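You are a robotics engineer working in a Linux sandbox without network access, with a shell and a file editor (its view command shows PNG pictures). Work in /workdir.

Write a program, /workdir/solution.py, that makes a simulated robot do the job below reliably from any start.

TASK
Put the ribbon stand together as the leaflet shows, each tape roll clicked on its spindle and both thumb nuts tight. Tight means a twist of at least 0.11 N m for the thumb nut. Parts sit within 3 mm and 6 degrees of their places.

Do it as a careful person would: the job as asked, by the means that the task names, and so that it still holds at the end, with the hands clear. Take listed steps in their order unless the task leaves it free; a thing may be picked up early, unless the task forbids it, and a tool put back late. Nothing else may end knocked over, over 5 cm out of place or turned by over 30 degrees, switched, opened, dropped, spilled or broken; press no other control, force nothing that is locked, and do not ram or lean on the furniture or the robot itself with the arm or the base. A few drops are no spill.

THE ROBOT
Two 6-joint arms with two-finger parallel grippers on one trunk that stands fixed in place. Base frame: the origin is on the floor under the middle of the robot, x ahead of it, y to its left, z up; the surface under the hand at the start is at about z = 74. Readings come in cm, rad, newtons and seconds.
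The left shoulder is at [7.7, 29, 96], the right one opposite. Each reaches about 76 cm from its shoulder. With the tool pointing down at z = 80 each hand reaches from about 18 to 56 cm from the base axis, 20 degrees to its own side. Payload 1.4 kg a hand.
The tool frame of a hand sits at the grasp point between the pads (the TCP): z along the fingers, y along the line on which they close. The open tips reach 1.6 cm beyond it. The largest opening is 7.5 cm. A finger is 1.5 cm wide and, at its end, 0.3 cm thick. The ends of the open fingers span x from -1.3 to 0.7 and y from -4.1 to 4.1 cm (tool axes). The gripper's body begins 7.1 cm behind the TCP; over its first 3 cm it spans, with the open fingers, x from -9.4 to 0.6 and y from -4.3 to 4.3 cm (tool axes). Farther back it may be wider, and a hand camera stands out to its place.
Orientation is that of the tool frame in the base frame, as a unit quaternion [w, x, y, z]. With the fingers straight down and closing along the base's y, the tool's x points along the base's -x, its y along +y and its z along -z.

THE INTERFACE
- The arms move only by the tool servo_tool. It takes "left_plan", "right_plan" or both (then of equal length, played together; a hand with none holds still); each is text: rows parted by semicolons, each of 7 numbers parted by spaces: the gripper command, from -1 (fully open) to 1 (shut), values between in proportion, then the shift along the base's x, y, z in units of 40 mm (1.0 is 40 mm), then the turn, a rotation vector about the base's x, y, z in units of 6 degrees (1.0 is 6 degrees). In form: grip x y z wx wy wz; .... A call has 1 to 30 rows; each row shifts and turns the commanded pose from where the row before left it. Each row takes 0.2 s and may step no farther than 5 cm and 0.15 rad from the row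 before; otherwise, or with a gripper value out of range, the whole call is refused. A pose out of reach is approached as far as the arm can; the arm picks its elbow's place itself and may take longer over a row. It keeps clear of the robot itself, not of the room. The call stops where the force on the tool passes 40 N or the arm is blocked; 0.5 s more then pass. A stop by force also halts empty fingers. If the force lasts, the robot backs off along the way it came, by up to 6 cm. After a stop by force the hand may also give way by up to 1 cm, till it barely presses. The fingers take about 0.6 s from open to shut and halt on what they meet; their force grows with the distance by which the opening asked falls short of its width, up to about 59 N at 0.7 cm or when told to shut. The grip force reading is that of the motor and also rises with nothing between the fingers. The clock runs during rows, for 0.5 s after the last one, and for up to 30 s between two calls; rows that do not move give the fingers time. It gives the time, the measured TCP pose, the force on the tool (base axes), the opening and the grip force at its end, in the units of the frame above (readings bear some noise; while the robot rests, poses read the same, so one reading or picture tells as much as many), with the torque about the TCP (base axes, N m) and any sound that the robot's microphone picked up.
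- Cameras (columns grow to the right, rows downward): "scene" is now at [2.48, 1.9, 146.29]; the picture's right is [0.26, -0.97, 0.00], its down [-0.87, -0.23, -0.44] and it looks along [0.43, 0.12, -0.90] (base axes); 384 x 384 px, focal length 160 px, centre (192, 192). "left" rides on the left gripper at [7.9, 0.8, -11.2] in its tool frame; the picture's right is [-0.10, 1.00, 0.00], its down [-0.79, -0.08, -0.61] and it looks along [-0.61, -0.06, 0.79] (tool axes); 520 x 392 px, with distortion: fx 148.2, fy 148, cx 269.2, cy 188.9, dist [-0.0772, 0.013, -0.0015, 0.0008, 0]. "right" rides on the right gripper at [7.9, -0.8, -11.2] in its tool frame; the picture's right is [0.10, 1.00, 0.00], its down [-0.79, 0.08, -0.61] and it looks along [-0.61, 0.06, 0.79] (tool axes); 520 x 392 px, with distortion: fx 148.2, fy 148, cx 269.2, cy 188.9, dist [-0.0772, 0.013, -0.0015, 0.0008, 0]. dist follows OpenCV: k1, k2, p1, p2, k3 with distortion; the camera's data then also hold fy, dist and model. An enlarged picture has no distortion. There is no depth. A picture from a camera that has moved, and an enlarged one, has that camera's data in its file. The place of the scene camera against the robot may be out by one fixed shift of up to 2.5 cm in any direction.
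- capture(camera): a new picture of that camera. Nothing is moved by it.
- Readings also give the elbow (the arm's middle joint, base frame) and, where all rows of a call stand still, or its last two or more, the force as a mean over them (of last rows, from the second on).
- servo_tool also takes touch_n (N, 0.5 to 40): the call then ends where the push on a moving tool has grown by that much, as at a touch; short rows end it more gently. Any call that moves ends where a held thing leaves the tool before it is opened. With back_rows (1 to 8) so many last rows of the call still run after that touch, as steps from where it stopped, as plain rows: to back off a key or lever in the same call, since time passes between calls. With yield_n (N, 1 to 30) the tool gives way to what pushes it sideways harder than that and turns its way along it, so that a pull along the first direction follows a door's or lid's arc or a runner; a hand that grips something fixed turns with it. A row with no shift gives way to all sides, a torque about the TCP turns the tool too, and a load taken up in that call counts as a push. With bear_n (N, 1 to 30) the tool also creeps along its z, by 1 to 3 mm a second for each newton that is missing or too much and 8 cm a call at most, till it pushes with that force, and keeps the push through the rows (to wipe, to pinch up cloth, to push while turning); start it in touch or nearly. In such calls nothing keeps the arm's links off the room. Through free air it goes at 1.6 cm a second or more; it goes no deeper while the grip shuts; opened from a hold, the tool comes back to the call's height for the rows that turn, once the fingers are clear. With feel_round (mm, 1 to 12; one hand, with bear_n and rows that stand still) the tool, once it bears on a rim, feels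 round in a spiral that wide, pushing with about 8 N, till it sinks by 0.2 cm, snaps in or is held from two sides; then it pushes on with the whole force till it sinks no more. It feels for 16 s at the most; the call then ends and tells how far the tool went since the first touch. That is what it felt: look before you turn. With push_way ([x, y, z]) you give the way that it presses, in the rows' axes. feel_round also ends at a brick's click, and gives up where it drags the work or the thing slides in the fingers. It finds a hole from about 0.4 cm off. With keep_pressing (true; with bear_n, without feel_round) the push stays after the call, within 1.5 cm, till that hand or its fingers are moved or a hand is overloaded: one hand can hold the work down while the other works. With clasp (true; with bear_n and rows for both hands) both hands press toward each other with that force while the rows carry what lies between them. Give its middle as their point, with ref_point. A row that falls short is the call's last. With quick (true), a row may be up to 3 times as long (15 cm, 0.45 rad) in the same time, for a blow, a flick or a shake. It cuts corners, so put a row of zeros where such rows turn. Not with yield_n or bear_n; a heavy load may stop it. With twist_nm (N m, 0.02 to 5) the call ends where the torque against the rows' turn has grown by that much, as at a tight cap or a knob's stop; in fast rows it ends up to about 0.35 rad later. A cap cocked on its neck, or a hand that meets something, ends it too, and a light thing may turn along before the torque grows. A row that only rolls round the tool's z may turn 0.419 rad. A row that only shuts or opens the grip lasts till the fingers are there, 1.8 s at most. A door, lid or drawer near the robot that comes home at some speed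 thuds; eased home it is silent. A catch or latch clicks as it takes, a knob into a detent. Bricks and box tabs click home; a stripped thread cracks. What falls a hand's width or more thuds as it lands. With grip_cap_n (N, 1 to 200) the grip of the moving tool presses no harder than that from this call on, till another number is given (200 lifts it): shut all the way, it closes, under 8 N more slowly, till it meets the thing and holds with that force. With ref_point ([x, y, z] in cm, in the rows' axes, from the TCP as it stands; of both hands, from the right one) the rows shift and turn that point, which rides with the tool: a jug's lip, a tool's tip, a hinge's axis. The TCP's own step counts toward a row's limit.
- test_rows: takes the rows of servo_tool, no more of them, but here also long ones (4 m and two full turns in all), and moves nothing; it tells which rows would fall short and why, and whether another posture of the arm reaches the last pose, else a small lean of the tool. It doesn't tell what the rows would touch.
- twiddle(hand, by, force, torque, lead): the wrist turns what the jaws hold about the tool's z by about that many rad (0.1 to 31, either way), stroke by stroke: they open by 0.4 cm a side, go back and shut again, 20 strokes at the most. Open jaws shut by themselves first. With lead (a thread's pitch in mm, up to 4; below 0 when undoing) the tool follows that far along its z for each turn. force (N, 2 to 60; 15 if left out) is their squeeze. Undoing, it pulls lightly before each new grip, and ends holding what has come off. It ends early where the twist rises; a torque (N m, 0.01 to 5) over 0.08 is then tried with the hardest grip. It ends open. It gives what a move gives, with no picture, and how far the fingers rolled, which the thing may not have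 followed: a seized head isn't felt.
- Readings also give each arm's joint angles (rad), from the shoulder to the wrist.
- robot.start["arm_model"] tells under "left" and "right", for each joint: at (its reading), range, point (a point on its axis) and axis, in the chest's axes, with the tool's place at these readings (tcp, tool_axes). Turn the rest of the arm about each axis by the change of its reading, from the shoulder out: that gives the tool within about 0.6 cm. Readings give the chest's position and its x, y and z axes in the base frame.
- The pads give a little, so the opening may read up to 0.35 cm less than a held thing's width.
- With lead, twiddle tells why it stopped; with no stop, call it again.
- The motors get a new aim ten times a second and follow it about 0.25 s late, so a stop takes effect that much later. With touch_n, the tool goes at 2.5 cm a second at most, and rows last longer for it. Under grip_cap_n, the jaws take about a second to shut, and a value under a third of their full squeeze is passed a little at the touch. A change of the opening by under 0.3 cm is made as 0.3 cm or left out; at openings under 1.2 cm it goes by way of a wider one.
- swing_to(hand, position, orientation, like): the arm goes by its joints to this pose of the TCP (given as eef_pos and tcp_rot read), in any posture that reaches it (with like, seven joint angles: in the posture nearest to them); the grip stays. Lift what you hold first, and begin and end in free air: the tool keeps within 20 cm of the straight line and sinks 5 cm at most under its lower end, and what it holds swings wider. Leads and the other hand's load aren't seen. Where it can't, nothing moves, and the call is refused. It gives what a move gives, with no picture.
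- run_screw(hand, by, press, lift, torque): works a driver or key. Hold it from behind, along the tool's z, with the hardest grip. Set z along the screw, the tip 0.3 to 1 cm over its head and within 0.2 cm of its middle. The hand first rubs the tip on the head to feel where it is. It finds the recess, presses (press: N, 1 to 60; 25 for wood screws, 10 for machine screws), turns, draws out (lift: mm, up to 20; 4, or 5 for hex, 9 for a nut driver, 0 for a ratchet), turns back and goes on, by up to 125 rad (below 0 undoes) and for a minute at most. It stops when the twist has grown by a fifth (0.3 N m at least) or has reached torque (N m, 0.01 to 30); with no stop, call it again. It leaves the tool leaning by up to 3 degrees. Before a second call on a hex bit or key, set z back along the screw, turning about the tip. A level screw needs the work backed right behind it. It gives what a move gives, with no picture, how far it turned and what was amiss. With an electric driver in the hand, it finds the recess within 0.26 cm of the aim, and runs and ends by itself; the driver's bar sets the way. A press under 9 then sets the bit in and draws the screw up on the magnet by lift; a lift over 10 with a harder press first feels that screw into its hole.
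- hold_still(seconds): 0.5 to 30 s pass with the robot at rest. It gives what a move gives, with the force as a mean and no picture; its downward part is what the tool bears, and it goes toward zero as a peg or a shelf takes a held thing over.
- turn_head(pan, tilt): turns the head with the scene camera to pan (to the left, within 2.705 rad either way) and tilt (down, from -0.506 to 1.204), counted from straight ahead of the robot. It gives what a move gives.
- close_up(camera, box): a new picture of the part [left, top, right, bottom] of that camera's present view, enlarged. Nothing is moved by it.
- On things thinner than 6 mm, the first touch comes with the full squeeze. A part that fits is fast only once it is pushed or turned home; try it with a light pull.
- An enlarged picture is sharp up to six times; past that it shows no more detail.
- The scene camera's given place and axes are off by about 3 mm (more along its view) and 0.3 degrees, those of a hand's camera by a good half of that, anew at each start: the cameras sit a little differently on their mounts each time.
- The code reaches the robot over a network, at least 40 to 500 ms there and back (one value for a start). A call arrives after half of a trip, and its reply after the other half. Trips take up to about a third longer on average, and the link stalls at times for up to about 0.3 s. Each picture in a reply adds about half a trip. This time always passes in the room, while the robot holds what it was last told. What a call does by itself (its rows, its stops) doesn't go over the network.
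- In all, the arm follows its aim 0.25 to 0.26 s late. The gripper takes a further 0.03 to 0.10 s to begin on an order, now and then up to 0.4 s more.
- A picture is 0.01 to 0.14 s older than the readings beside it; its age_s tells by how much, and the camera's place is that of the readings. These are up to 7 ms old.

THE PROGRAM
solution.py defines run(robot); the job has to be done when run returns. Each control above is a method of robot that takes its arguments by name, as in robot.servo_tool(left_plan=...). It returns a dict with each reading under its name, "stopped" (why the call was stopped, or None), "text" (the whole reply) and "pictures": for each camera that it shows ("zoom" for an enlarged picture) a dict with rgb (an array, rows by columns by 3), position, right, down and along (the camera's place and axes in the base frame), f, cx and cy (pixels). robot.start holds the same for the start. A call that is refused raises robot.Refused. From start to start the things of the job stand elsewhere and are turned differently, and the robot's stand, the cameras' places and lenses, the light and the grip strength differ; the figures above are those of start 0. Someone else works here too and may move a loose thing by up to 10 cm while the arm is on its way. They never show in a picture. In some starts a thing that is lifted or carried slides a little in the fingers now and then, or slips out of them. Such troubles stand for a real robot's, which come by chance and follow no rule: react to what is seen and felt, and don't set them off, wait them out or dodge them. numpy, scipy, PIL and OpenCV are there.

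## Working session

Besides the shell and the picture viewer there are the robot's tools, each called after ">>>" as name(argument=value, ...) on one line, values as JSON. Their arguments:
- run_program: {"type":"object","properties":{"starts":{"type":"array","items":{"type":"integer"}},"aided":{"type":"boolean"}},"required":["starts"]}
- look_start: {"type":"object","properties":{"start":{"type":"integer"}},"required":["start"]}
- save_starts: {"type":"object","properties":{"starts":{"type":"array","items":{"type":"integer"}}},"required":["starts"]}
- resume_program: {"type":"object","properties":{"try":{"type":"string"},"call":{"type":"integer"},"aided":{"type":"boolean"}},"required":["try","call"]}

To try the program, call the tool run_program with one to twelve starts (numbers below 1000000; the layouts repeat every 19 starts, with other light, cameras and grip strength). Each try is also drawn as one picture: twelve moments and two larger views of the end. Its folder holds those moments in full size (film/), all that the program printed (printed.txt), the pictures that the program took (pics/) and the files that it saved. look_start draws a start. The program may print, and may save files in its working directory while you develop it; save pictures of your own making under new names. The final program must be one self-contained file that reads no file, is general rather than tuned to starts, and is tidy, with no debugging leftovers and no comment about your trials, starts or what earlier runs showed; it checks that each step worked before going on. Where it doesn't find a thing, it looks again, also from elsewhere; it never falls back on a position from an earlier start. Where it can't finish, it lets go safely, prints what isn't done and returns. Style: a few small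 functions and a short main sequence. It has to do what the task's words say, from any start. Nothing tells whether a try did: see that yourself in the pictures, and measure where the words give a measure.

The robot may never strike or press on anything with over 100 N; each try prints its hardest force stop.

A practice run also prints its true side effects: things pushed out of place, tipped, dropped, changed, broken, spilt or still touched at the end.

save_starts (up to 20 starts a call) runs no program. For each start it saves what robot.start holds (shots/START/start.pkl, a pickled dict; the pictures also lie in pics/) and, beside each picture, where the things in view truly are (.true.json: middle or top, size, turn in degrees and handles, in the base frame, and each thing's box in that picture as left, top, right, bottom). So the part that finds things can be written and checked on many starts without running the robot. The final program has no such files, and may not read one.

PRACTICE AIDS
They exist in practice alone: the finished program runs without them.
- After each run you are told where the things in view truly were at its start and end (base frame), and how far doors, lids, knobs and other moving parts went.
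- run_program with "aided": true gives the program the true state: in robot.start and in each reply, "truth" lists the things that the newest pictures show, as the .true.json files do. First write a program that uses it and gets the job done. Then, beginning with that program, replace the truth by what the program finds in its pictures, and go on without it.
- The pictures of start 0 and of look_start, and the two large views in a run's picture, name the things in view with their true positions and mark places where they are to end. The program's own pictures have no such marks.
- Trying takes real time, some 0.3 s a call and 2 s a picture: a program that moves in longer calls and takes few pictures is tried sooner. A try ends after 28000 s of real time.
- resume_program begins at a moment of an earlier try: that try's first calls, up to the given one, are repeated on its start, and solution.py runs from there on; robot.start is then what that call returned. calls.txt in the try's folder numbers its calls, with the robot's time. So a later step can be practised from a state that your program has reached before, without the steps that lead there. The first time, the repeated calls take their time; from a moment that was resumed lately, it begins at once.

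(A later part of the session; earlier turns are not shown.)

>>> run_program(starts=[565,566,567,568,569,570,571,572,573,574,575,576])

```text
start 565: the program ran to its end; ended at 1206 s after 1092 calls; force stops 0; side effects: none; picture: runs/060_start565/film.png
truly, at the start (base frame, cm): ribbon stand base middle [44.4, 0.7, 78.3], turned -86.0 degrees; stand cheek middle [46.8, -19.2, 77.7], turned -91.0 degrees; stand cheek middle [46.7, -23.4, 77.7], turned -91.0 degrees; stand cheek middle [46.6, -27.6, 77.7], turned -91.0 degrees; tear bar middle [38.1, -24.3, 76.5], turned -91.0 degrees; tape spindle middle [33.4, -20.2, 77.0], turned -91.0 degrees; tape spindle middle [33.2, -27.7, 77.0], turned -91.0 degrees; pink ribbon spool middle [66.7, 28.1, 75.1], turned -92.0 degrees; gold ribbon spool middle [28.6, 6.3, 75.1], turned 148.0 degrees; purple ribbon spool middle [50.7, 30.0, 75.1], turned 124.0 degrees; teal ribbon spool middle [57.0, 20.7, 75.1], turned 79.0 degrees; spacer ring middle [27.4, -20.1, 77.0], turned -91.0 degrees; spacer ring middle [27.2, -27.6, 77.0], turned -91.0 degrees; red tape roll middle [28.2, 17.8, 74.9], turned 41.0 degrees; green tape roll middle [59.3, -11.5, 74.9], turned 179.0 degrees; thumb nut middle [57.7, 9.3, 74.9], turned 113.0 degrees
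truly, at the end (base frame, cm): ribbon stand base middle [39.7, 2.0, 78.3], turned -86.0 degrees; stand cheek middle [38.6, 13.2, 78.1], turned -86.0 degrees; stand cheek middle [38.9, 9.6, 78.1], turned -86.0 degrees; stand cheek middle [39.1, 6.0, 78.1], turned -87.0 degrees; tear bar middle [34.3, 9.3, 80.0], turned 94.0 degrees; tape spindle middle [40.9, 11.4, 80.2], turned -176.0 degrees; tape spindle middle [41.2, 7.8, 80.2], turned -177.0 degrees; pink ribbon spool middle [40.3, 0.2, 77.3], turned -41.0 degrees; gold ribbon spool middle [40.8, -7.1, 77.3], turned 79.0 degrees; purple ribbon spool middle [40.4, 0.3, 80.3], turned 100.0 degrees; teal ribbon spool middle [40.8, -7.2, 80.3], turned 28.0 degrees; spacer ring middle [40.3, 0.3, 78.8], turned -147.0 degrees; spacer ring middle [40.8, -7.1, 78.8], turned 81.0 degrees; red tape roll middle [40.9, 11.4, 80.2], turned 4.0 degrees; green tape roll middle [41.2, 7.8, 80.2], turned -177.0 degrees; thumb nut middle [40.3, 0.3, 82.5], turned 33.0 degrees
The ribbon stand is put together.

start 566: the program ran to its end; ended at 1397 s after 1102 calls; force stops 0; side effects: none; picture: runs/060_start566/film.png
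truly, at the start (base frame, cm): ribbon stand base middle [44.6, 4.0, 78.3], turned -88.0 degrees; stand cheek middle [47.2, -14.4, 77.7], turned -86.0 degrees; stand cheek middle [47.4, -18.6, 77.7], turned -86.0 degrees; stand cheek middle [47.7, -22.8, 77.7], turned -86.0 degrees; tear bar middle [38.9, -20.2, 76.5], turned -86.0 degrees; tape spindle middle [33.9, -16.5, 77.0], turned -86.0 degrees; tape spindle middle [34.3, -24.0, 77.0], turned -86.0 degrees; pink ribbon spool middle [40.2, 37.6, 75.1], turned 119.0 degrees; gold ribbon spool middle [61.2, 36.0, 75.1], turned 127.0 degrees; purple ribbon spool middle [26.5, 29.7, 75.1], turned 146.0 degrees; teal ribbon spool middle [27.0, 19.3, 75.1], turned -142.0 degrees; spacer ring middle [27.9, -16.8, 77.0], turned -86.0 degrees; spacer ring middle [28.3, -24.3, 77.0], turned -86.0 degrees; red tape roll middle [57.6, 14.4, 74.9], turned 75.0 degrees; green tape roll middle [31.0, 8.4, 74.9], turned 136.0 degrees; thumb nut middle [64.1, 26.9, 74.9], turned -97.0 degrees
truly, at the end (base frame, cm): ribbon stand base middle [37.4, 4.2, 78.3], turned -88.0 degrees; stand cheek middle [36.6, 15.4, 78.1], turned -88.0 degrees; stand cheek middle [36.7, 11.8, 78.1], turned -88.0 degrees; stand cheek middle [36.8, 8.2, 78.1], turned -88.0 degrees; tear bar middle [32.1, 11.7, 80.0], turned -88.0 degrees; tape spindle middle [38.9, 13.7, 80.2], turned -178.0 degrees; tape spindle middle [39.0, 10.1, 80.2], turned -178.0 degrees; pink ribbon spool middle [37.9, 2.5, 77.3], turned 29.0 degrees; gold ribbon spool middle [38.2, -5.0, 77.3], turned 83.0 degrees; purple ribbon spool middle [37.9, 2.5, 80.3], turned 116.0 degrees; teal ribbon spool middle [38.2, -5.0, 80.3], turned 128.0 degrees; spacer ring middle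 [38.0, 2.5, 78.8], turned -147.0 degrees; spacer ring middle [38.3, -4.9, 78.8], turned -43.0 degrees; red tape roll middle [38.9, 13.7, 80.2], turned 2.0 degrees; green tape roll middle [39.0, 10.1, 80.2], turned 2.0 degrees; thumb nut middle [37.9, 2.5, 82.5], turned -178.0 degrees
The ribbon stand is put together.

start 567: the program ran to its end; ended at 1317 s after 1033 calls; force stops 0; side effects: none; picture: runs/060_start567/film.png
truly, at the start (base frame, cm): ribbon stand base middle [38.9, 13.8, 78.3], turned -98.0 degrees; stand cheek middle [42.7, -8.5, 77.7], turned -91.0 degrees; stand cheek middle [42.6, -12.6, 77.7], turned -91.0 degrees; stand cheek middle [42.5, -16.8, 77.7], turned -91.0 degrees; tear bar middle [34.0, -13.5, 76.5], turned -91.0 degrees; tape spindle middle [29.2, -9.4, 77.0], turned -91.0 degrees; tape spindle middle [29.1, -16.9, 77.0], turned -91.0 degrees; pink ribbon spool middle [36.0, 43.5, 75.1], turned -84.0 degrees; gold ribbon spool middle [55.1, 37.8, 75.1], turned -146.0 degrees; purple ribbon spool middle [37.4, 33.6, 75.1], turned 154.0 degrees; teal ribbon spool middle [56.9, 14.1, 75.1], turned -77.0 degrees; spacer ring middle [23.2, -9.2, 77.0], turned -91.0 degrees; spacer ring middle [23.1, -16.7, 77.0], turned -91.0 degrees; red tape roll middle [22.6, 15.6, 74.9], turned 159.0 degrees; green tape roll middle [21.9, 5.2, 74.9], turned -147.0 degrees; thumb nut middle [25.7, 23.7, 74.9], turned -64.0 degrees
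truly, at the end (base frame, cm): ribbon stand base middle [38.9, 13.8, 78.3], turned -98.0 degrees; stand cheek middle [40.0, 24.9, 78.1], turned -98.0 degrees; stand cheek middle [39.5, 21.3, 78.1], turned -98.0 degrees; stand cheek middle [39.0, 17.8, 78.1], turned -98.0 degrees; tear bar middle [34.9, 22.0, 80.0], turned -97.0 degrees; tape spindle middle [41.8, 22.7, 80.2], turned -8.0 degrees; tape spindle middle [41.4, 19.3, 80.2], turned -7.0 degrees; pink ribbon spool middle [39.1, 12.0, 77.3], turned 177.0 degrees; gold ribbon spool middle [38.1, 4.5, 77.3], turned -52.0 degrees; purple ribbon spool middle [39.0, 12.0, 80.3], turned 134.0 degrees; teal ribbon spool middle [38.1, 4.5, 80.3], turned -174.0 degrees; spacer ring middle [39.1, 12.0, 78.8], turned 127.0 degrees; spacer ring middle [38.2, 4.6, 78.8], turned -98.0 degrees; red tape roll middle [41.8, 22.7, 80.2], turned 172.0 degrees; green tape roll middle [41.4, 19.3, 80.2], turned 173.0 degrees; thumb nut middle [39.1, 11.9, 82.5], turned -112.0 degrees
Setback: the green roll is not where it was.
The ribbon stand is put together.

start 568: the program ran to its end; ended at 1235 s after 1125 calls; force stops 0; side effects: none; picture: runs/060_start568/film.png
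truly, at the start (base frame, cm): ribbon stand base middle [50.5, 1.0, 78.3], turned -90.0 degrees; stand cheek middle [48.4, -20.9, 77.7], turned -93.0 degrees; stand cheek middle [48.2, -25.1, 77.7], turned -93.0 degrees; stand cheek middle [47.9, -29.3, 77.7], turned -93.0 degrees; tear bar middle [39.5, -25.6, 76.5], turned -93.0 degrees; tape spindle middle [34.9, -21.4, 77.0], turned -93.0 degrees; tape spindle middle [34.5, -28.8, 77.0], turned -93.0 degrees; pink ribbon spool middle [38.7, 21.7, 75.1], turned -65.0 degrees; gold ribbon spool middle [48.3, 32.3, 75.1], turned -154.0 degrees; purple ribbon spool middle [62.3, 27.6, 75.1], turned -145.0 degrees; teal ribbon spool middle [65.4, 1.0, 75.1], turned -44.0 degrees; spacer ring middle [29.0, -21.0, 77.0], turned -93.0 degrees; spacer ring middle [28.5, -28.5, 77.0], turned -93.0 degrees; red tape roll middle [29.4, 0.3, 74.9], turned 20.0 degrees; green tape roll middle [38.3, -8.1, 74.9], turned 12.0 degrees; thumb nut middle [30.3, 8.8, 74.9], turned 142.0 degrees
truly, at the end (base frame, cm): ribbon stand base middle [40.7, -2.2, 78.3], turned -98.0 degrees; stand cheek middle [41.9, 9.0, 78.1], turned -99.0 degrees; stand cheek middle [41.4, 5.4, 78.1], turned -99.0 degrees; stand cheek middle [40.9, 1.9, 78.1], turned -98.0 degrees; tear bar middle [36.9, 6.1, 80.0], turned 82.0 degrees; tape spindle middle [43.9, 6.8, 80.2], turned 172.0 degrees; tape spindle middle [43.3, 3.2, 80.2], turned 172.0 degrees; pink ribbon spool middle [40.9, -3.9, 77.3], turned 105.0 degrees; gold ribbon spool middle [39.9, -11.3, 77.3], turned 137.0 degrees; purple ribbon spool middle [40.9, -4.0, 80.3], turned 120.0 degrees; teal ribbon spool middle [39.9, -11.3, 80.3], turned -28.0 degrees; spacer ring middle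 [40.9, -4.0, 78.8], turned -36.0 degrees; spacer ring middle [39.9, -11.3, 78.8], turned 41.0 degrees; red tape roll middle [43.9, 6.8, 80.2], turned 172.0 degrees; green tape roll middle [43.3, 3.2, 80.2], turned 172.0 degrees; thumb nut middle [40.9, -4.0, 82.5], turned 52.0 degrees
The ribbon stand is put together.

start 569: the program ran to its end; ended at 1400 s after 1060 calls; force stops 0; side effects: none; picture: runs/060_start569/film.png
truly, at the start (base frame, cm): ribbon stand base middle [47.9, 11.6, 78.3], turned 109.0 degrees; stand cheek middle [53.6, -9.9, 77.7], turned -96.0 degrees; stand cheek middle [53.1, -14.1, 77.7], turned -96.0 degrees; stand cheek middle [52.7, -18.2, 77.7], turned -96.0 degrees; tear bar middle [44.5, -14.1, 76.5], turned -96.0 degrees; tape spindle middle [40.2, -9.6, 77.0], turned -96.0 degrees; tape spindle middle [39.3, -17.0, 77.0], turned -96.0 degrees; pink ribbon spool middle [53.0, 43.1, 75.1], turned -73.0 degrees; gold ribbon spool middle [44.5, 33.8, 75.1], turned -60.0 degrees; purple ribbon spool middle [31.9, 33.2, 75.1], turned 145.0 degrees; teal ribbon spool middle [58.6, 31.8, 75.1], turned 173.0 degrees; spacer ring middle [34.2, -8.9, 77.0], turned -96.0 degrees; spacer ring middle [33.3, -16.3, 77.0], turned -96.0 degrees; red tape roll middle [26.4, 12.6, 74.9], turned -16.0 degrees; green tape roll middle [29.9, 1.1, 74.9], turned -91.0 degrees; thumb nut middle [33.8, 16.1, 74.9], turned -172.0 degrees
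truly, at the end (base frame, cm): ribbon stand base middle [42.1, 11.4, 78.3], turned 58.0 degrees; stand cheek middle [36.6, 1.7, 78.1], turned 59.0 degrees; stand cheek middle [38.5, 4.7, 78.1], turned 58.0 degrees; stand cheek middle [40.4, 7.8, 78.1], turned 59.0 degrees; tear bar middle [42.5, 2.3, 80.0], turned -121.0 degrees; tape spindle middle [35.8, 4.4, 80.2], turned -32.0 degrees; tape spindle middle [37.7, 7.4, 80.2], turned -31.0 degrees; pink ribbon spool middle [42.7, 13.2, 77.3], turned 30.0 degrees; gold ribbon spool middle [46.6, 19.6, 77.3], turned -152.0 degrees; purple ribbon spool middle [42.7, 13.2, 80.3], turned -158.0 degrees; teal ribbon spool middle [46.5, 19.5, 80.3], turned -129.0 degrees; spacer ring middle [42.7, 13.2, 78.8], turned 89.0 degrees; spacer ring middle [46.5, 19.5, 78.8], turned -17.0 degrees; red tape roll middle [35.8, 4.4, 80.2], turned -32.0 degrees; green tape roll middle [37.7, 7.4, 80.2], turned -31.0 degrees; thumb nut middle [42.7, 13.2, 82.5], turned -121.0 degrees
The ribbon stand is put together.

start 570: the program ran to its end; ended at 1109 s after 1027 calls; force stops 0; side effects: none; picture: runs/060_start570/film.png
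truly, at the start (base frame, cm): ribbon stand base middle [43.7, 15.2, 78.3], turned 15.0 degrees; stand cheek middle [49.6, -10.6, 77.7], turned -90.0 degrees; stand cheek middle [49.5, -14.8, 77.7], turned -90.0 degrees; stand cheek middle [49.5, -19.0, 77.7], turned -90.0 degrees; tear bar middle [40.9, -15.7, 76.5], turned -90.0 degrees; tape spindle middle [36.2, -11.7, 77.0], turned -90.0 degrees; tape spindle middle [36.1, -19.2, 77.0], turned -90.0 degrees; pink ribbon spool middle [35.5, 44.8, 75.1], turned 28.0 degrees; gold ribbon spool middle [26.4, 33.9, 75.1], turned -58.0 degrees; purple ribbon spool middle [54.9, 37.1, 75.1], turned 141.0 degrees; teal ribbon spool middle [42.3, 32.5, 75.1], turned 143.0 degrees; spacer ring middle [30.2, -11.6, 77.0], turned -90.0 degrees; spacer ring middle [30.1, -19.1, 77.0], turned -90.0 degrees; red tape roll middle [23.2, 19.1, 74.9], turned -91.0 degrees; green tape roll middle [20.7, -3.2, 74.9], turned -67.0 degrees; thumb nut middle [30.8, 0.9, 74.9], turned -21.0 degrees
truly, at the end (base frame, cm): ribbon stand base middle [41.1, 15.1, 78.3], turned 26.0 degrees; stand cheek middle [31.1, 9.8, 78.1], turned 26.0 degrees; stand cheek middle [34.4, 11.4, 78.1], turned 26.0 degrees; stand cheek middle [37.6, 13.0, 78.1], turned 26.0 degrees; tear bar middle [36.4, 7.3, 80.0], turned -154.0 degrees; tape spindle middle [31.9, 12.7, 80.2], turned -64.0 degrees; tape spindle middle [35.2, 14.2, 80.2], turned -64.0 degrees; pink ribbon spool middle [42.5, 16.3, 77.3], turned 129.0 degrees; gold ribbon spool middle [49.2, 19.5, 77.3], turned 177.0 degrees; purple ribbon spool middle [42.4, 16.2, 80.3], turned 33.0 degrees; teal ribbon spool middle [49.1, 19.4, 80.3], turned 168.0 degrees; spacer ring middle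 [42.5, 16.2, 78.8], turned 144.0 degrees; spacer ring middle [49.2, 19.5, 78.8], turned 13.0 degrees; red tape roll middle [31.9, 12.7, 80.2], turned 116.0 degrees; green tape roll middle [35.2, 14.2, 80.2], turned -64.0 degrees; thumb nut middle [42.5, 16.3, 82.5], turned 11.0 degrees
The ribbon stand is put together.

start 571: the program ran to its end; ended at 1062 s after 969 calls; force stops 0; side effects: none; picture: runs/060_start571/film.png
truly, at the start (base frame, cm): ribbon stand base middle [39.5, -0.5, 78.3], turned -92.0 degrees; stand cheek middle [49.0, -20.7, 77.7], turned -94.0 degrees; stand cheek middle [48.7, -24.8, 77.7], turned -94.0 degrees; stand cheek middle [48.3, -29.0, 77.7], turned -94.0 degrees; tear bar middle [40.0, -25.2, 76.5], turned -94.0 degrees; tape spindle middle [35.5, -20.8, 77.0], turned -94.0 degrees; tape spindle middle [35.0, -28.3, 77.0], turned -94.0 degrees; pink ribbon spool middle [24.7, 20.1, 75.1], turned -43.0 degrees; gold ribbon spool middle [53.8, 17.6, 75.1], turned -79.0 degrees; purple ribbon spool middle [41.9, 23.0, 75.1], turned -143.0 degrees; teal ribbon spool middle [41.4, 32.5, 75.1], turned 16.0 degrees; spacer ring middle [29.5, -20.4, 77.0], turned -94.0 degrees; spacer ring middle [29.0, -27.9, 77.0], turned -94.0 degrees; red tape roll middle [26.9, 8.4, 74.9], turned -87.0 degrees; green tape roll middle [26.4, -8.9, 74.9], turned -110.0 degrees; thumb nut middle [55.1, 9.7, 74.9], turned 99.0 degrees
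truly, at the end (base frame, cm): ribbon stand base middle [39.6, -0.6, 78.3], turned -92.0 degrees; stand cheek middle [39.6, 10.6, 78.1], turned -92.0 degrees; stand cheek middle [39.5, 7.0, 78.1], turned -92.0 degrees; stand cheek middle [39.3, 3.4, 78.1], turned -92.0 degrees; tear bar middle [34.9, 7.2, 80.0], turned -92.0 degrees; tape spindle middle [41.7, 8.7, 80.2], turned 177.0 degrees; tape spindle middle [41.6, 5.1, 80.2], turned 178.0 degrees; pink ribbon spool middle [40.0, -2.3, 77.3], turned -77.0 degrees; gold ribbon spool middle [39.7, -9.8, 77.3], turned -144.0 degrees; purple ribbon spool middle [39.9, -2.4, 80.3], turned -80.0 degrees; teal ribbon spool middle [39.7, -9.8, 80.3], turned -122.0 degrees; spacer ring middle [40.0, -2.4, 78.8], turned -36.0 degrees; spacer ring middle [39.6, -9.8, 78.8], turned -108.0 degrees; red tape roll middle [41.7, 8.7, 80.2], turned 177.0 degrees; green tape roll middle [41.6, 5.1, 80.2], turned 178.0 degrees; thumb nut middle [40.0, -2.4, 82.5], turned -2.0 degrees
The ribbon stand is put together.

start 572: the program ran to its end; ended at 1665 s after 1069 calls; force stops 0; side effects: none; picture: runs/060_start572/film.png
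truly, at the start (base frame, cm): ribbon stand base middle [53.6, 4.8, 78.3], turned -47.0 degrees; stand cheek middle [53.2, -15.3, 77.7], turned -93.0 degrees; stand cheek middle [53.0, -19.5, 77.7], turned -93.0 degrees; stand cheek middle [52.7, -23.7, 77.7], turned -93.0 degrees; tear bar middle [44.3, -20.1, 76.5], turned -93.0 degrees; tape spindle middle [39.7, -15.8, 77.0], turned -93.0 degrees; tape spindle middle [39.3, -23.3, 77.0], turned -93.0 degrees; pink ribbon spool middle [38.0, 27.9, 75.1], turned 139.0 degrees; gold ribbon spool middle [45.2, 37.7, 75.1], turned -94.0 degrees; purple ribbon spool middle [71.3, 36.5, 75.1], turned 111.0 degrees; teal ribbon spool middle [58.2, 30.5, 75.1], turned -55.0 degrees; spacer ring middle [33.7, -15.5, 77.0], turned -93.0 degrees; spacer ring middle [33.3, -23.0, 77.0], turned -93.0 degrees; red tape roll middle [33.5, 3.1, 74.9], turned -86.0 degrees; green tape roll middle [35.0, -5.7, 74.9], turned 90.0 degrees; thumb nut middle [34.7, 11.7, 74.9], turned -72.0 degrees
truly, at the end (base frame, cm): ribbon stand base middle [39.0, 15.7, 78.3], turned -17.0 degrees; stand cheek middle [28.2, 18.6, 78.1], turned -17.0 degrees; stand cheek middle [31.7, 17.6, 78.1], turned -17.0 degrees; stand cheek middle [35.1, 16.5, 78.1], turned -17.0 degrees; tear bar middle [30.3, 13.2, 80.0], turned 163.0 degrees; tape spindle middle [30.6, 20.2, 80.2], turned -107.0 degrees; tape spindle middle [34.1, 19.2, 80.2], turned -107.0 degrees; pink ribbon spool middle [41.0, 15.7, 77.3], turned 94.0 degrees; gold ribbon spool middle [48.0, 13.5, 77.3], turned -107.0 degrees; purple ribbon spool middle [40.9, 15.7, 80.3], turned 51.0 degrees; teal ribbon spool middle [48.0, 13.5, 80.3], turned -11.0 degrees; spacer ring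 middle [40.9, 15.7, 78.8], turned 163.0 degrees; spacer ring middle [48.0, 13.5, 78.8], turned -17.0 degrees; red tape roll middle [30.6, 20.2, 80.2], turned -107.0 degrees; green tape roll middle [34.1, 19.2, 80.2], turned 73.0 degrees; thumb nut middle [40.9, 15.7, 82.5], turned -17.0 degrees
The ribbon stand is put together.

start 573: the program ran to its end; ended at 1152 s after 1036 calls; force stops 0; side effects: none; picture: runs/060_start573/film.png
truly, at the start (base frame, cm): ribbon stand base middle [40.5, 6.0, 78.3], turned -90.0 degrees; stand cheek middle [44.5, -14.2, 77.7], turned -87.0 degrees; stand cheek middle [44.7, -18.4, 77.7], turned -87.0 degrees; stand cheek middle [44.9, -22.6, 77.7], turned -87.0 degrees; tear bar middle [36.2, -19.7, 76.5], turned -87.0 degrees; tape spindle middle [31.2, -16.0, 77.0], turned -87.0 degrees; tape spindle middle [31.5, -23.5, 77.0], turned -87.0 degrees; pink ribbon spool middle [41.8, 25.6, 75.1], turned 112.0 degrees; gold ribbon spool middle [48.2, 35.6, 75.1], turned 55.0 degrees; purple ribbon spool middle [26.4, 25.9, 75.1], turned 65.0 degrees; teal ribbon spool middle [26.1, 35.2, 75.1], turned 58.0 degrees; spacer ring middle [25.2, -16.2, 77.0], turned -87.0 degrees; spacer ring middle [25.5, -23.7, 77.0], turned -87.0 degrees; red tape roll middle [24.9, 11.1, 74.9], turned 41.0 degrees; green tape roll middle [20.6, 0.4, 74.9], turned -110.0 degrees; thumb nut middle [53.1, 9.9, 74.9], turned -113.0 degrees
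truly, at the end (base frame, cm): ribbon stand base middle [40.5, 6.0, 78.3], turned -90.0 degrees; stand cheek middle [40.1, 17.2, 78.1], turned -90.0 degrees; stand cheek middle [40.1, 13.6, 78.1], turned -90.0 degrees; stand cheek middle [40.1, 10.0, 78.1], turned -90.0 degrees; tear bar middle [35.5, 13.6, 80.0], turned -90.0 degrees; tape spindle middle [42.3, 15.3, 80.2], turned 180.0 degrees; tape spindle middle [42.3, 11.7, 80.2], turned -180.0 degrees; pink ribbon spool middle [40.9, 4.2, 77.3], turned 63.0 degrees; gold ribbon spool middle [41.0, -3.2, 77.3], turned -19.0 degrees; purple ribbon spool middle [41.0, 4.2, 80.3], turned 65.0 degrees; teal ribbon spool middle [41.0, -3.3, 80.3], turned -106.0 degrees; spacer ring middle [40.9, 4.2, 78.8], turned -165.0 degrees; spacer ring middle [41.0, -3.2, 78.8], turned -120.0 degrees; red tape roll middle [42.3, 15.3, 80.2], turned 0.0 degrees; green tape roll middle [42.3, 11.7, 80.2], turned -180.0 degrees; thumb nut middle [41.0, 4.2, 82.5], turned -135.0 degrees
Setback: stopped in row 3 (left hand): the held thing left the tool.
Setback: the nut 2 is not where it was.
The ribbon stand is put together.

start 574: the program ran to its end; ended at 1628 s after 1218 calls; force stops 0; side effects: none; picture: runs/060_start574/film.png
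truly, at the start (base frame, cm): ribbon stand base middle [55.6, 12.4, 78.3], turned -91.0 degrees; stand cheek middle [58.4, -6.3, 77.7], turned -85.0 degrees; stand cheek middle [58.8, -10.5, 77.7], turned -85.0 degrees; stand cheek middle [59.1, -14.6, 77.7], turned -85.0 degrees; tear bar middle [50.3, -12.2, 76.5], turned -85.0 degrees; tape spindle middle [45.2, -8.6, 77.0], turned -85.0 degrees; tape spindle middle [45.8, -16.1, 77.0], turned -85.0 degrees; pink ribbon spool middle [73.9, 37.3, 75.1], turned -79.0 degrees; gold ribbon spool middle [64.6, 35.5, 75.1], turned 151.0 degrees; purple ribbon spool middle [51.8, 34.5, 75.1], turned 138.0 degrees; teal ribbon spool middle [70.0, 26.0, 75.1], turned 150.0 degrees; spacer ring middle [39.2, -9.2, 77.0], turned -85.0 degrees; spacer ring middle [39.8, -16.6, 77.0], turned -85.0 degrees; red tape roll middle [41.3, 13.3, 74.9], turned -12.0 degrees; green tape roll middle [70.5, 6.7, 74.9], turned -146.0 degrees; thumb nut middle [35.3, 20.1, 74.9], turned 178.0 degrees
truly, at the end (base frame, cm): ribbon stand base middle [37.1, 10.8, 78.3], turned -84.0 degrees; stand cheek middle [35.5, 21.9, 78.1], turned -84.0 degrees; stand cheek middle [35.9, 18.3, 78.1], turned -84.0 degrees; stand cheek middle [36.3, 14.7, 78.1], turned -84.0 degrees; tear bar middle [31.3, 17.8, 80.0], turned -84.0 degrees; tape spindle middle [37.9, 20.2, 80.2], turned -173.0 degrees; tape spindle middle [38.3, 16.7, 80.2], turned -174.0 degrees; pink ribbon spool middle [37.8, 9.1, 77.3], turned -27.0 degrees; gold ribbon spool middle [38.5, 1.6, 77.3], turned -161.0 degrees; purple ribbon spool middle [37.8, 9.0, 80.3], turned 128.0 degrees; teal ribbon spool middle [38.5, 1.7, 80.3], turned 36.0 degrees; spacer ring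 middle [37.8, 9.1, 78.8], turned 35.0 degrees; spacer ring middle [38.6, 1.6, 78.8], turned -102.0 degrees; red tape roll middle [37.9, 20.2, 80.2], turned -173.0 degrees; green tape roll middle [38.3, 16.7, 80.2], turned -174.0 degrees; thumb nut middle [37.8, 9.0, 82.5], turned 95.0 degrees
The ribbon stand is put together.

start 575: the program ran to its end; ended at 1182 s after 1044 calls; force stops 0; side effects: none; picture: runs/060_start575/film.png
truly, at the start (base frame, cm): ribbon stand base middle [51.8, -4.1, 78.3], turned -91.0 degrees; stand cheek middle [54.3, -24.1, 77.7], turned -90.0 degrees; stand cheek middle [54.3, -28.3, 77.7], turned -90.0 degrees; stand cheek middle [54.3, -32.5, 77.7], turned -90.0 degrees; tear bar middle [45.7, -29.3, 76.5], turned -90.0 degrees; tape spindle middle [40.9, -25.4, 77.0], turned -90.0 degrees; tape spindle middle [40.9, -32.9, 77.0], turned -90.0 degrees; pink ribbon spool middle [59.4, 27.2, 75.1], turned 154.0 degrees; gold ribbon spool middle [48.4, 21.0, 75.1], turned -63.0 degrees; purple ribbon spool middle [37.8, 9.3, 75.1], turned 91.0 degrees; teal ribbon spool middle [63.8, 17.7, 75.1], turned 172.0 degrees; spacer ring middle [34.9, -25.4, 77.0], turned -90.0 degrees; spacer ring middle [34.9, -32.9, 77.0], turned -90.0 degrees; red tape roll middle [31.4, -3.0, 74.9], turned 176.0 degrees; green tape roll middle [33.1, -13.5, 74.9], turned -32.0 degrees; thumb nut middle [38.9, 21.7, 74.9], turned -161.0 degrees
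truly, at the end (base frame, cm): ribbon stand base middle [43.0, -4.2, 78.3], turned -90.0 degrees; stand cheek middle [42.5, 6.9, 78.1], turned -90.0 degrees; stand cheek middle [42.6, 3.3, 78.1], turned -90.0 degrees; stand cheek middle [42.6, -0.2, 78.1], turned -90.0 degrees; tear bar middle [38.0, 3.3, 80.0], turned -89.0 degrees; tape spindle middle [44.8, 5.1, 80.2], turned -180.0 degrees; tape spindle middle [44.8, 1.5, 80.2], turned -179.0 degrees; pink ribbon spool middle [43.5, -6.1, 77.3], turned 78.0 degrees; gold ribbon spool middle [43.7, -13.5, 77.3], turned -140.0 degrees; purple ribbon spool middle [43.5, -6.1, 80.3], turned 105.0 degrees; teal ribbon spool middle [43.6, -13.5, 80.3], turned 127.0 degrees; spacer ring middle [43.6, -6.1, 78.8], turned -150.0 degrees; spacer ring middle [43.6, -13.4, 78.8], turned 46.0 degrees; red tape roll middle [44.8, 5.1, 80.2], turned -179.0 degrees; green tape roll middle [44.8, 1.5, 80.2], turned -179.0 degrees; thumb nut middle [43.5, -6.0, 82.5], turned 138.0 degrees
The ribbon stand is put together.

start 576: the program ran to its end; ended at 1320 s after 988 calls; force stops 0; side effects: none; picture: runs/060_start576/film.png
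truly, at the start (base frame, cm): ribbon stand base middle [40.5, 1.0, 78.3], turned -90.0 degrees; stand cheek middle [47.3, -17.5, 77.7], turned -91.0 degrees; stand cheek middle [47.3, -21.7, 77.7], turned -91.0 degrees; stand cheek middle [47.2, -25.9, 77.7], turned -91.0 degrees; tear bar middle [38.7, -22.5, 76.5], turned -91.0 degrees; tape spindle middle [33.9, -18.5, 77.0], turned -91.0 degrees; tape spindle middle [33.8, -26.0, 77.0], turned -91.0 degrees; pink ribbon spool middle [44.6, 23.6, 75.1], turned 146.0 degrees; gold ribbon spool middle [55.8, 7.9, 75.1], turned 173.0 degrees; purple ribbon spool middle [34.7, 31.5, 75.1], turned 113.0 degrees; teal ribbon spool middle [60.9, 29.7, 75.1], turned -2.0 degrees; spacer ring middle [27.9, -18.4, 77.0], turned -91.0 degrees; spacer ring middle [27.8, -25.9, 77.0], turned -91.0 degrees; red tape roll middle [22.4, 26.8, 74.9], turned -89.0 degrees; green tape roll middle [23.8, 2.8, 74.9], turned -83.0 degrees; thumb nut middle [36.5, 19.2, 74.9], turned 82.0 degrees
truly, at the end (base frame, cm): ribbon stand base middle [40.5, 1.0, 78.3], turned -90.0 degrees; stand cheek middle [40.1, 12.2, 78.1], turned -89.0 degrees; stand cheek middle [40.1, 8.6, 78.1], turned -90.0 degrees; stand cheek middle [40.2, 5.0, 78.1], turned -90.0 degrees; tear bar middle [35.6, 8.6, 80.0], turned -90.0 degrees; tape spindle middle [42.3, 10.3, 80.2], turned -180.0 degrees; tape spindle middle [42.3, 6.7, 80.2], turned -180.0 degrees; pink ribbon spool middle [41.0, -0.8, 77.3], turned -20.0 degrees; gold ribbon spool middle [41.1, -8.3, 77.3], turned 156.0 degrees; purple ribbon spool middle [41.1, -0.8, 80.3], turned 83.0 degrees; teal ribbon spool middle [41.1, -8.2, 80.3], turned -92.0 degrees; spacer ring middle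 [41.1, -0.8, 78.8], turned -136.0 degrees; spacer ring middle [41.1, -8.2, 78.8], turned -105.0 degrees; red tape roll middle [42.3, 10.3, 80.2], turned -4.0 degrees; green tape roll middle [42.3, 6.7, 80.2], turned -180.0 degrees; thumb nut middle [41.1, -8.2, 82.5], turned 48.0 degrees
The ribbon stand is put together.
```

```bash
cd /workdir && ls runs/060_start573 runs/060_start573/pics | head -150 && cat runs/060_start573/printed.txt && echo ---- && cat runs/060_start567/printed.txt && cat tmp/pm.py
```

```text
runs/060_start573:
calls.txt
film
film.png
pics
printed.txt
solution.py

runs/060_start573/pics:
000_left.json
000_left.png
000_right.json
000_right.png
000_scene.json
000_scene.png
005_scene.json
005_scene.png
006_zoom.json
006_zoom.png
007_zoom.json
007_zoom.png
008_zoom.json
008_zoom.png
009_zoom.json
009_zoom.png
010_zoom.json
010_zoom.png
011_zoom.json
011_zoom.png
014_zoom.json
014_zoom.png
017_zoom.json
017_zoom.png
020_zoom.json
020_zoom.png
022_zoom.json
022_zoom.png
025_zoom.json
025_zoom.png
029_zoom.json
029_zoom.png
032_zoom.json
032_zoom.png
034_zoom.json
034_zoom.png
037_zoom.json
037_zoom.png
039_zoom.json
039_zoom.png
042_scene.json
042_scene.png
043_zoom.json
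043_zoom.png
044_zoom.json
044_zoom.png
045_zoom.json
045_zoom.png
046_zoom.json
046_zoom.png
047_zoom.json
047_zoom.png
048_zoom.json
048_zoom.png
052_zoom.json
052_zoom.png
053_zoom.json
053_zoom.png
061_zoom.json
061_zoom.png
081_zoom.json
081_zoom.png
082_zoom.json
082_zoom.png
083_zoom.json
083_zoom.png
088_zoom.json
088_zoom.png
089_zoom.json
089_zoom.png
1003_zoom.json
1003_zoom.png
1004_zoom.json
1004_zoom.png
1010_zoom.json
1010_zoom.png
1036_zoom.json
1036_zoom.png
104_zoom.json
104_zoom.png
105_zoom.json
105_zoom.png
1060_zoom.json
1060_zoom.png
106_zoom.json
106_zoom.png
1085_zoom.json
1085_zoom.png
112_zoom.json
112_zoom.png
113_zoom.json
113_zoom.png
117_zoom.json
117_zoom.png
128_zoom.json
128_zoom.png
129_zoom.json
129_zoom.png
130_zoom.json
130_zoom.png
135_zoom.json
135_zoom.png
136_zoom.json
136_zoom.png
152_zoom.json
152_zoom.png
153_zoom.json
153_zoom.png
154_zoom.json
154_zoom.png
159_zoom.json
159_zoom.png
160_zoom.json
160_zoom.png
165_zoom.json
165_zoom.png
175_zoom.json
175_zoom.png
176_zoom.json
176_zoom.png
177_zoom.json
177_zoom.png
183_zoom.json
183_zoom.png
184_zoom.json
184_zoom.png
194_zoom.json
194_zoom.png
195_zoom.json
195_zoom.png
196_zoom.json
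196_zoom.png
201_zoom.json
201_zoom.png
202_zoom.json
202_zoom.png
206_zoom.json
206_zoom.png
216_zoom.json
216_zoom.png
217_zoom.json
Setback: stopped in row 3 (left hand): the held thing left the tool.
Setback: the nut 2 is not where it was.
The ribbon stand is put together.
----
Setback: the green roll is not where it was.
The ribbon stand is put together.
"""pm.py RUN cols scale a-b ... : montage of a run's own pictures"""
import sys,glob,cv2,numpy as np
cols,k=int(sys.argv[1]),float(sys.argv[2]); ims=[]
for spec in sys.argv[3:]:
    run,rng=spec.split(':'); a,b=(list(map(int,rng.split('-')))*2)[:2] if '-' not in rng else map(int,rng.split('-'))
    for f in sorted(glob.glob(f'/workdir/runs/{run}/pics/*.png'),key=lambda s:int(s.split('/')[-1].split('_')[0])):
        n=int(f.split('/')[-1].split('_')[0])
        if a<=n<=b:
            im=cv2.imread(f); o=np.zeros((392,520,3),np.uint8); o[:im.shape[0],:im.shape[1]]=im; o=cv2.resize(np.uint8(np.clip(o*1.3,0,255)),None,fx=k,fy=k,interpolation=cv2.INTER_AREA)
            cv2.putText(o,f'{run[-3:]} {n}',(3,14),0,.5,(0,255,255),1); ims.append(o)
ims+=[ims[0]*0]*(-len(ims)%cols)
cv2.imwrite('/workdir/tmp/a.png',np.vstack([np.hstack(ims[i:i+cols]) for i in range(0,len(ims),cols)]))
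```

```bash
cd /workdir && cat runs/060_start573/calls.txt | cut -c1-220 | tail -120
```

```text
917 976.9 s servo_tool
918 983.5 s servo_tool
919 986.7 s servo_tool
920 987.5 s servo_tool
921 987.6 s close_up
922 987.7 s close_up
923 988.1 s close_up
924 989.1 s servo_tool
925 990.0 s servo_tool
926 990.8 s servo_tool
927 991.5 s servo_tool
928 991.6 s close_up
929 992.0 s close_up
930 993.0 s servo_tool
931 993.7 s servo_tool
932 994.7 s servo_tool
933 995.4 s servo_tool
934 996.2 s servo_tool
935 999.5 s servo_tool
936 1002.9 s servo_tool
937 1006.2 s servo_tool
938 1007.0 s servo_tool
939 1007.8 s servo_tool
940 1008.8 s servo_tool
941 1010.1 s servo_tool
942 1010.2 s close_up
943 1010.3 s close_up
944 1010.7 s close_up
945 1016.5 s servo_tool
946 1021.4 s servo_tool
947 1021.5 s close_up
948 1021.5 s close_up
949 1022.7 s servo_tool
950 1023.5 s servo_tool
951 1024.2 s servo_tool
952 1025.2 s servo_tool
953 1026.0 s servo_tool
954 1026.0 s close_up
955 1026.8 s servo_tool
956 1027.6 s servo_tool
957 1028.3 s servo_tool
958 1029.3 s servo_tool
959 1030.0 s servo_tool
960 1033.6 s servo_tool
961 1034.5 s servo_tool
962 1036.9 s servo_tool
963 1037.6 s servo_tool
964 1038.6 s servo_tool
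965 1041.3 s servo_tool
966 1042.9 s servo_tool
967 1045.3 s servo_tool
968 1046.0 s servo_tool
969 1046.8 s servo_tool
970 1047.7 s servo_tool
971 1050.5 s servo_tool
972 1051.8 s servo_tool
973 1054.2 s servo_tool
974 1054.9 s servo_tool
975 1055.7 s servo_tool
976 1057.1 s servo_tool
977 1059.9 s servo_tool
978 1060.8 s servo_tool
979 1063.2 s servo_tool
980 1063.2 s close_up
981 1064.1 s servo_tool
982 1065.5 s servo_tool
983 1069.1 s servo_tool
984 1070.5 s servo_tool
985 1072.8 s servo_tool
986 1073.5 s servo_tool
987 1074.3 s servo_tool
988 1075.1 s servo_tool
989 1076.0 s servo_tool
990 1077.0 s servo_tool
991 1080.1 s servo_tool
992 1081.1 s servo_tool
993 1083.4 s servo_tool
994 1084.2 s servo_tool
995 1085.6 s servo_tool
996 1088.8 s servo_tool
997 1090.6 s servo_tool
998 1092.9 s servo_tool
999 1093.9 s servo_tool
1000 1097.5 s servo_tool
1001 1098.9 s servo_tool
1002 1101.2 s servo_tool
1003 1101.3 s close_up
1004 1102.1 s servo_tool
1005 1103.1 s servo_tool
1006 1105.8 s servo_tool
1007 1107.2 s servo_tool
1008 1109.6 s servo_tool
1009 1110.3 s servo_tool
1010 1111.1 s servo_tool
1011 1112.9 s servo_tool
1012 1116.2 s servo_tool
1013 1117.1 s servo_tool
1014 1119.5 s servo_tool
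1015 1120.3 s servo_tool
1016 1121.2 s servo_tool
1017 1125.2 s servo_tool
1018 1127.0 s servo_tool
1019 1129.3 s servo_tool
1020 1130.1 s servo_tool
1021 1130.8 s servo_tool
1022 1131.6 s servo_tool
1023 1132.5 s servo_tool
1024 1134.4 s servo_tool
1025 1135.3 s servo_tool
1026 1137.7 s servo_tool
1027 1137.7 s close_up
1028 1138.6 s servo_tool
1029 1139.3 s servo_tool
1030 1140.3 s servo_tool
1031 1143.0 s servo_tool
1032 1143.9 s servo_tool
1033 1145.3 s servo_tool
1034 1146.3 s servo_tool
1035 1147.7 s servo_tool
1036 1152.4 s servo_tool
```

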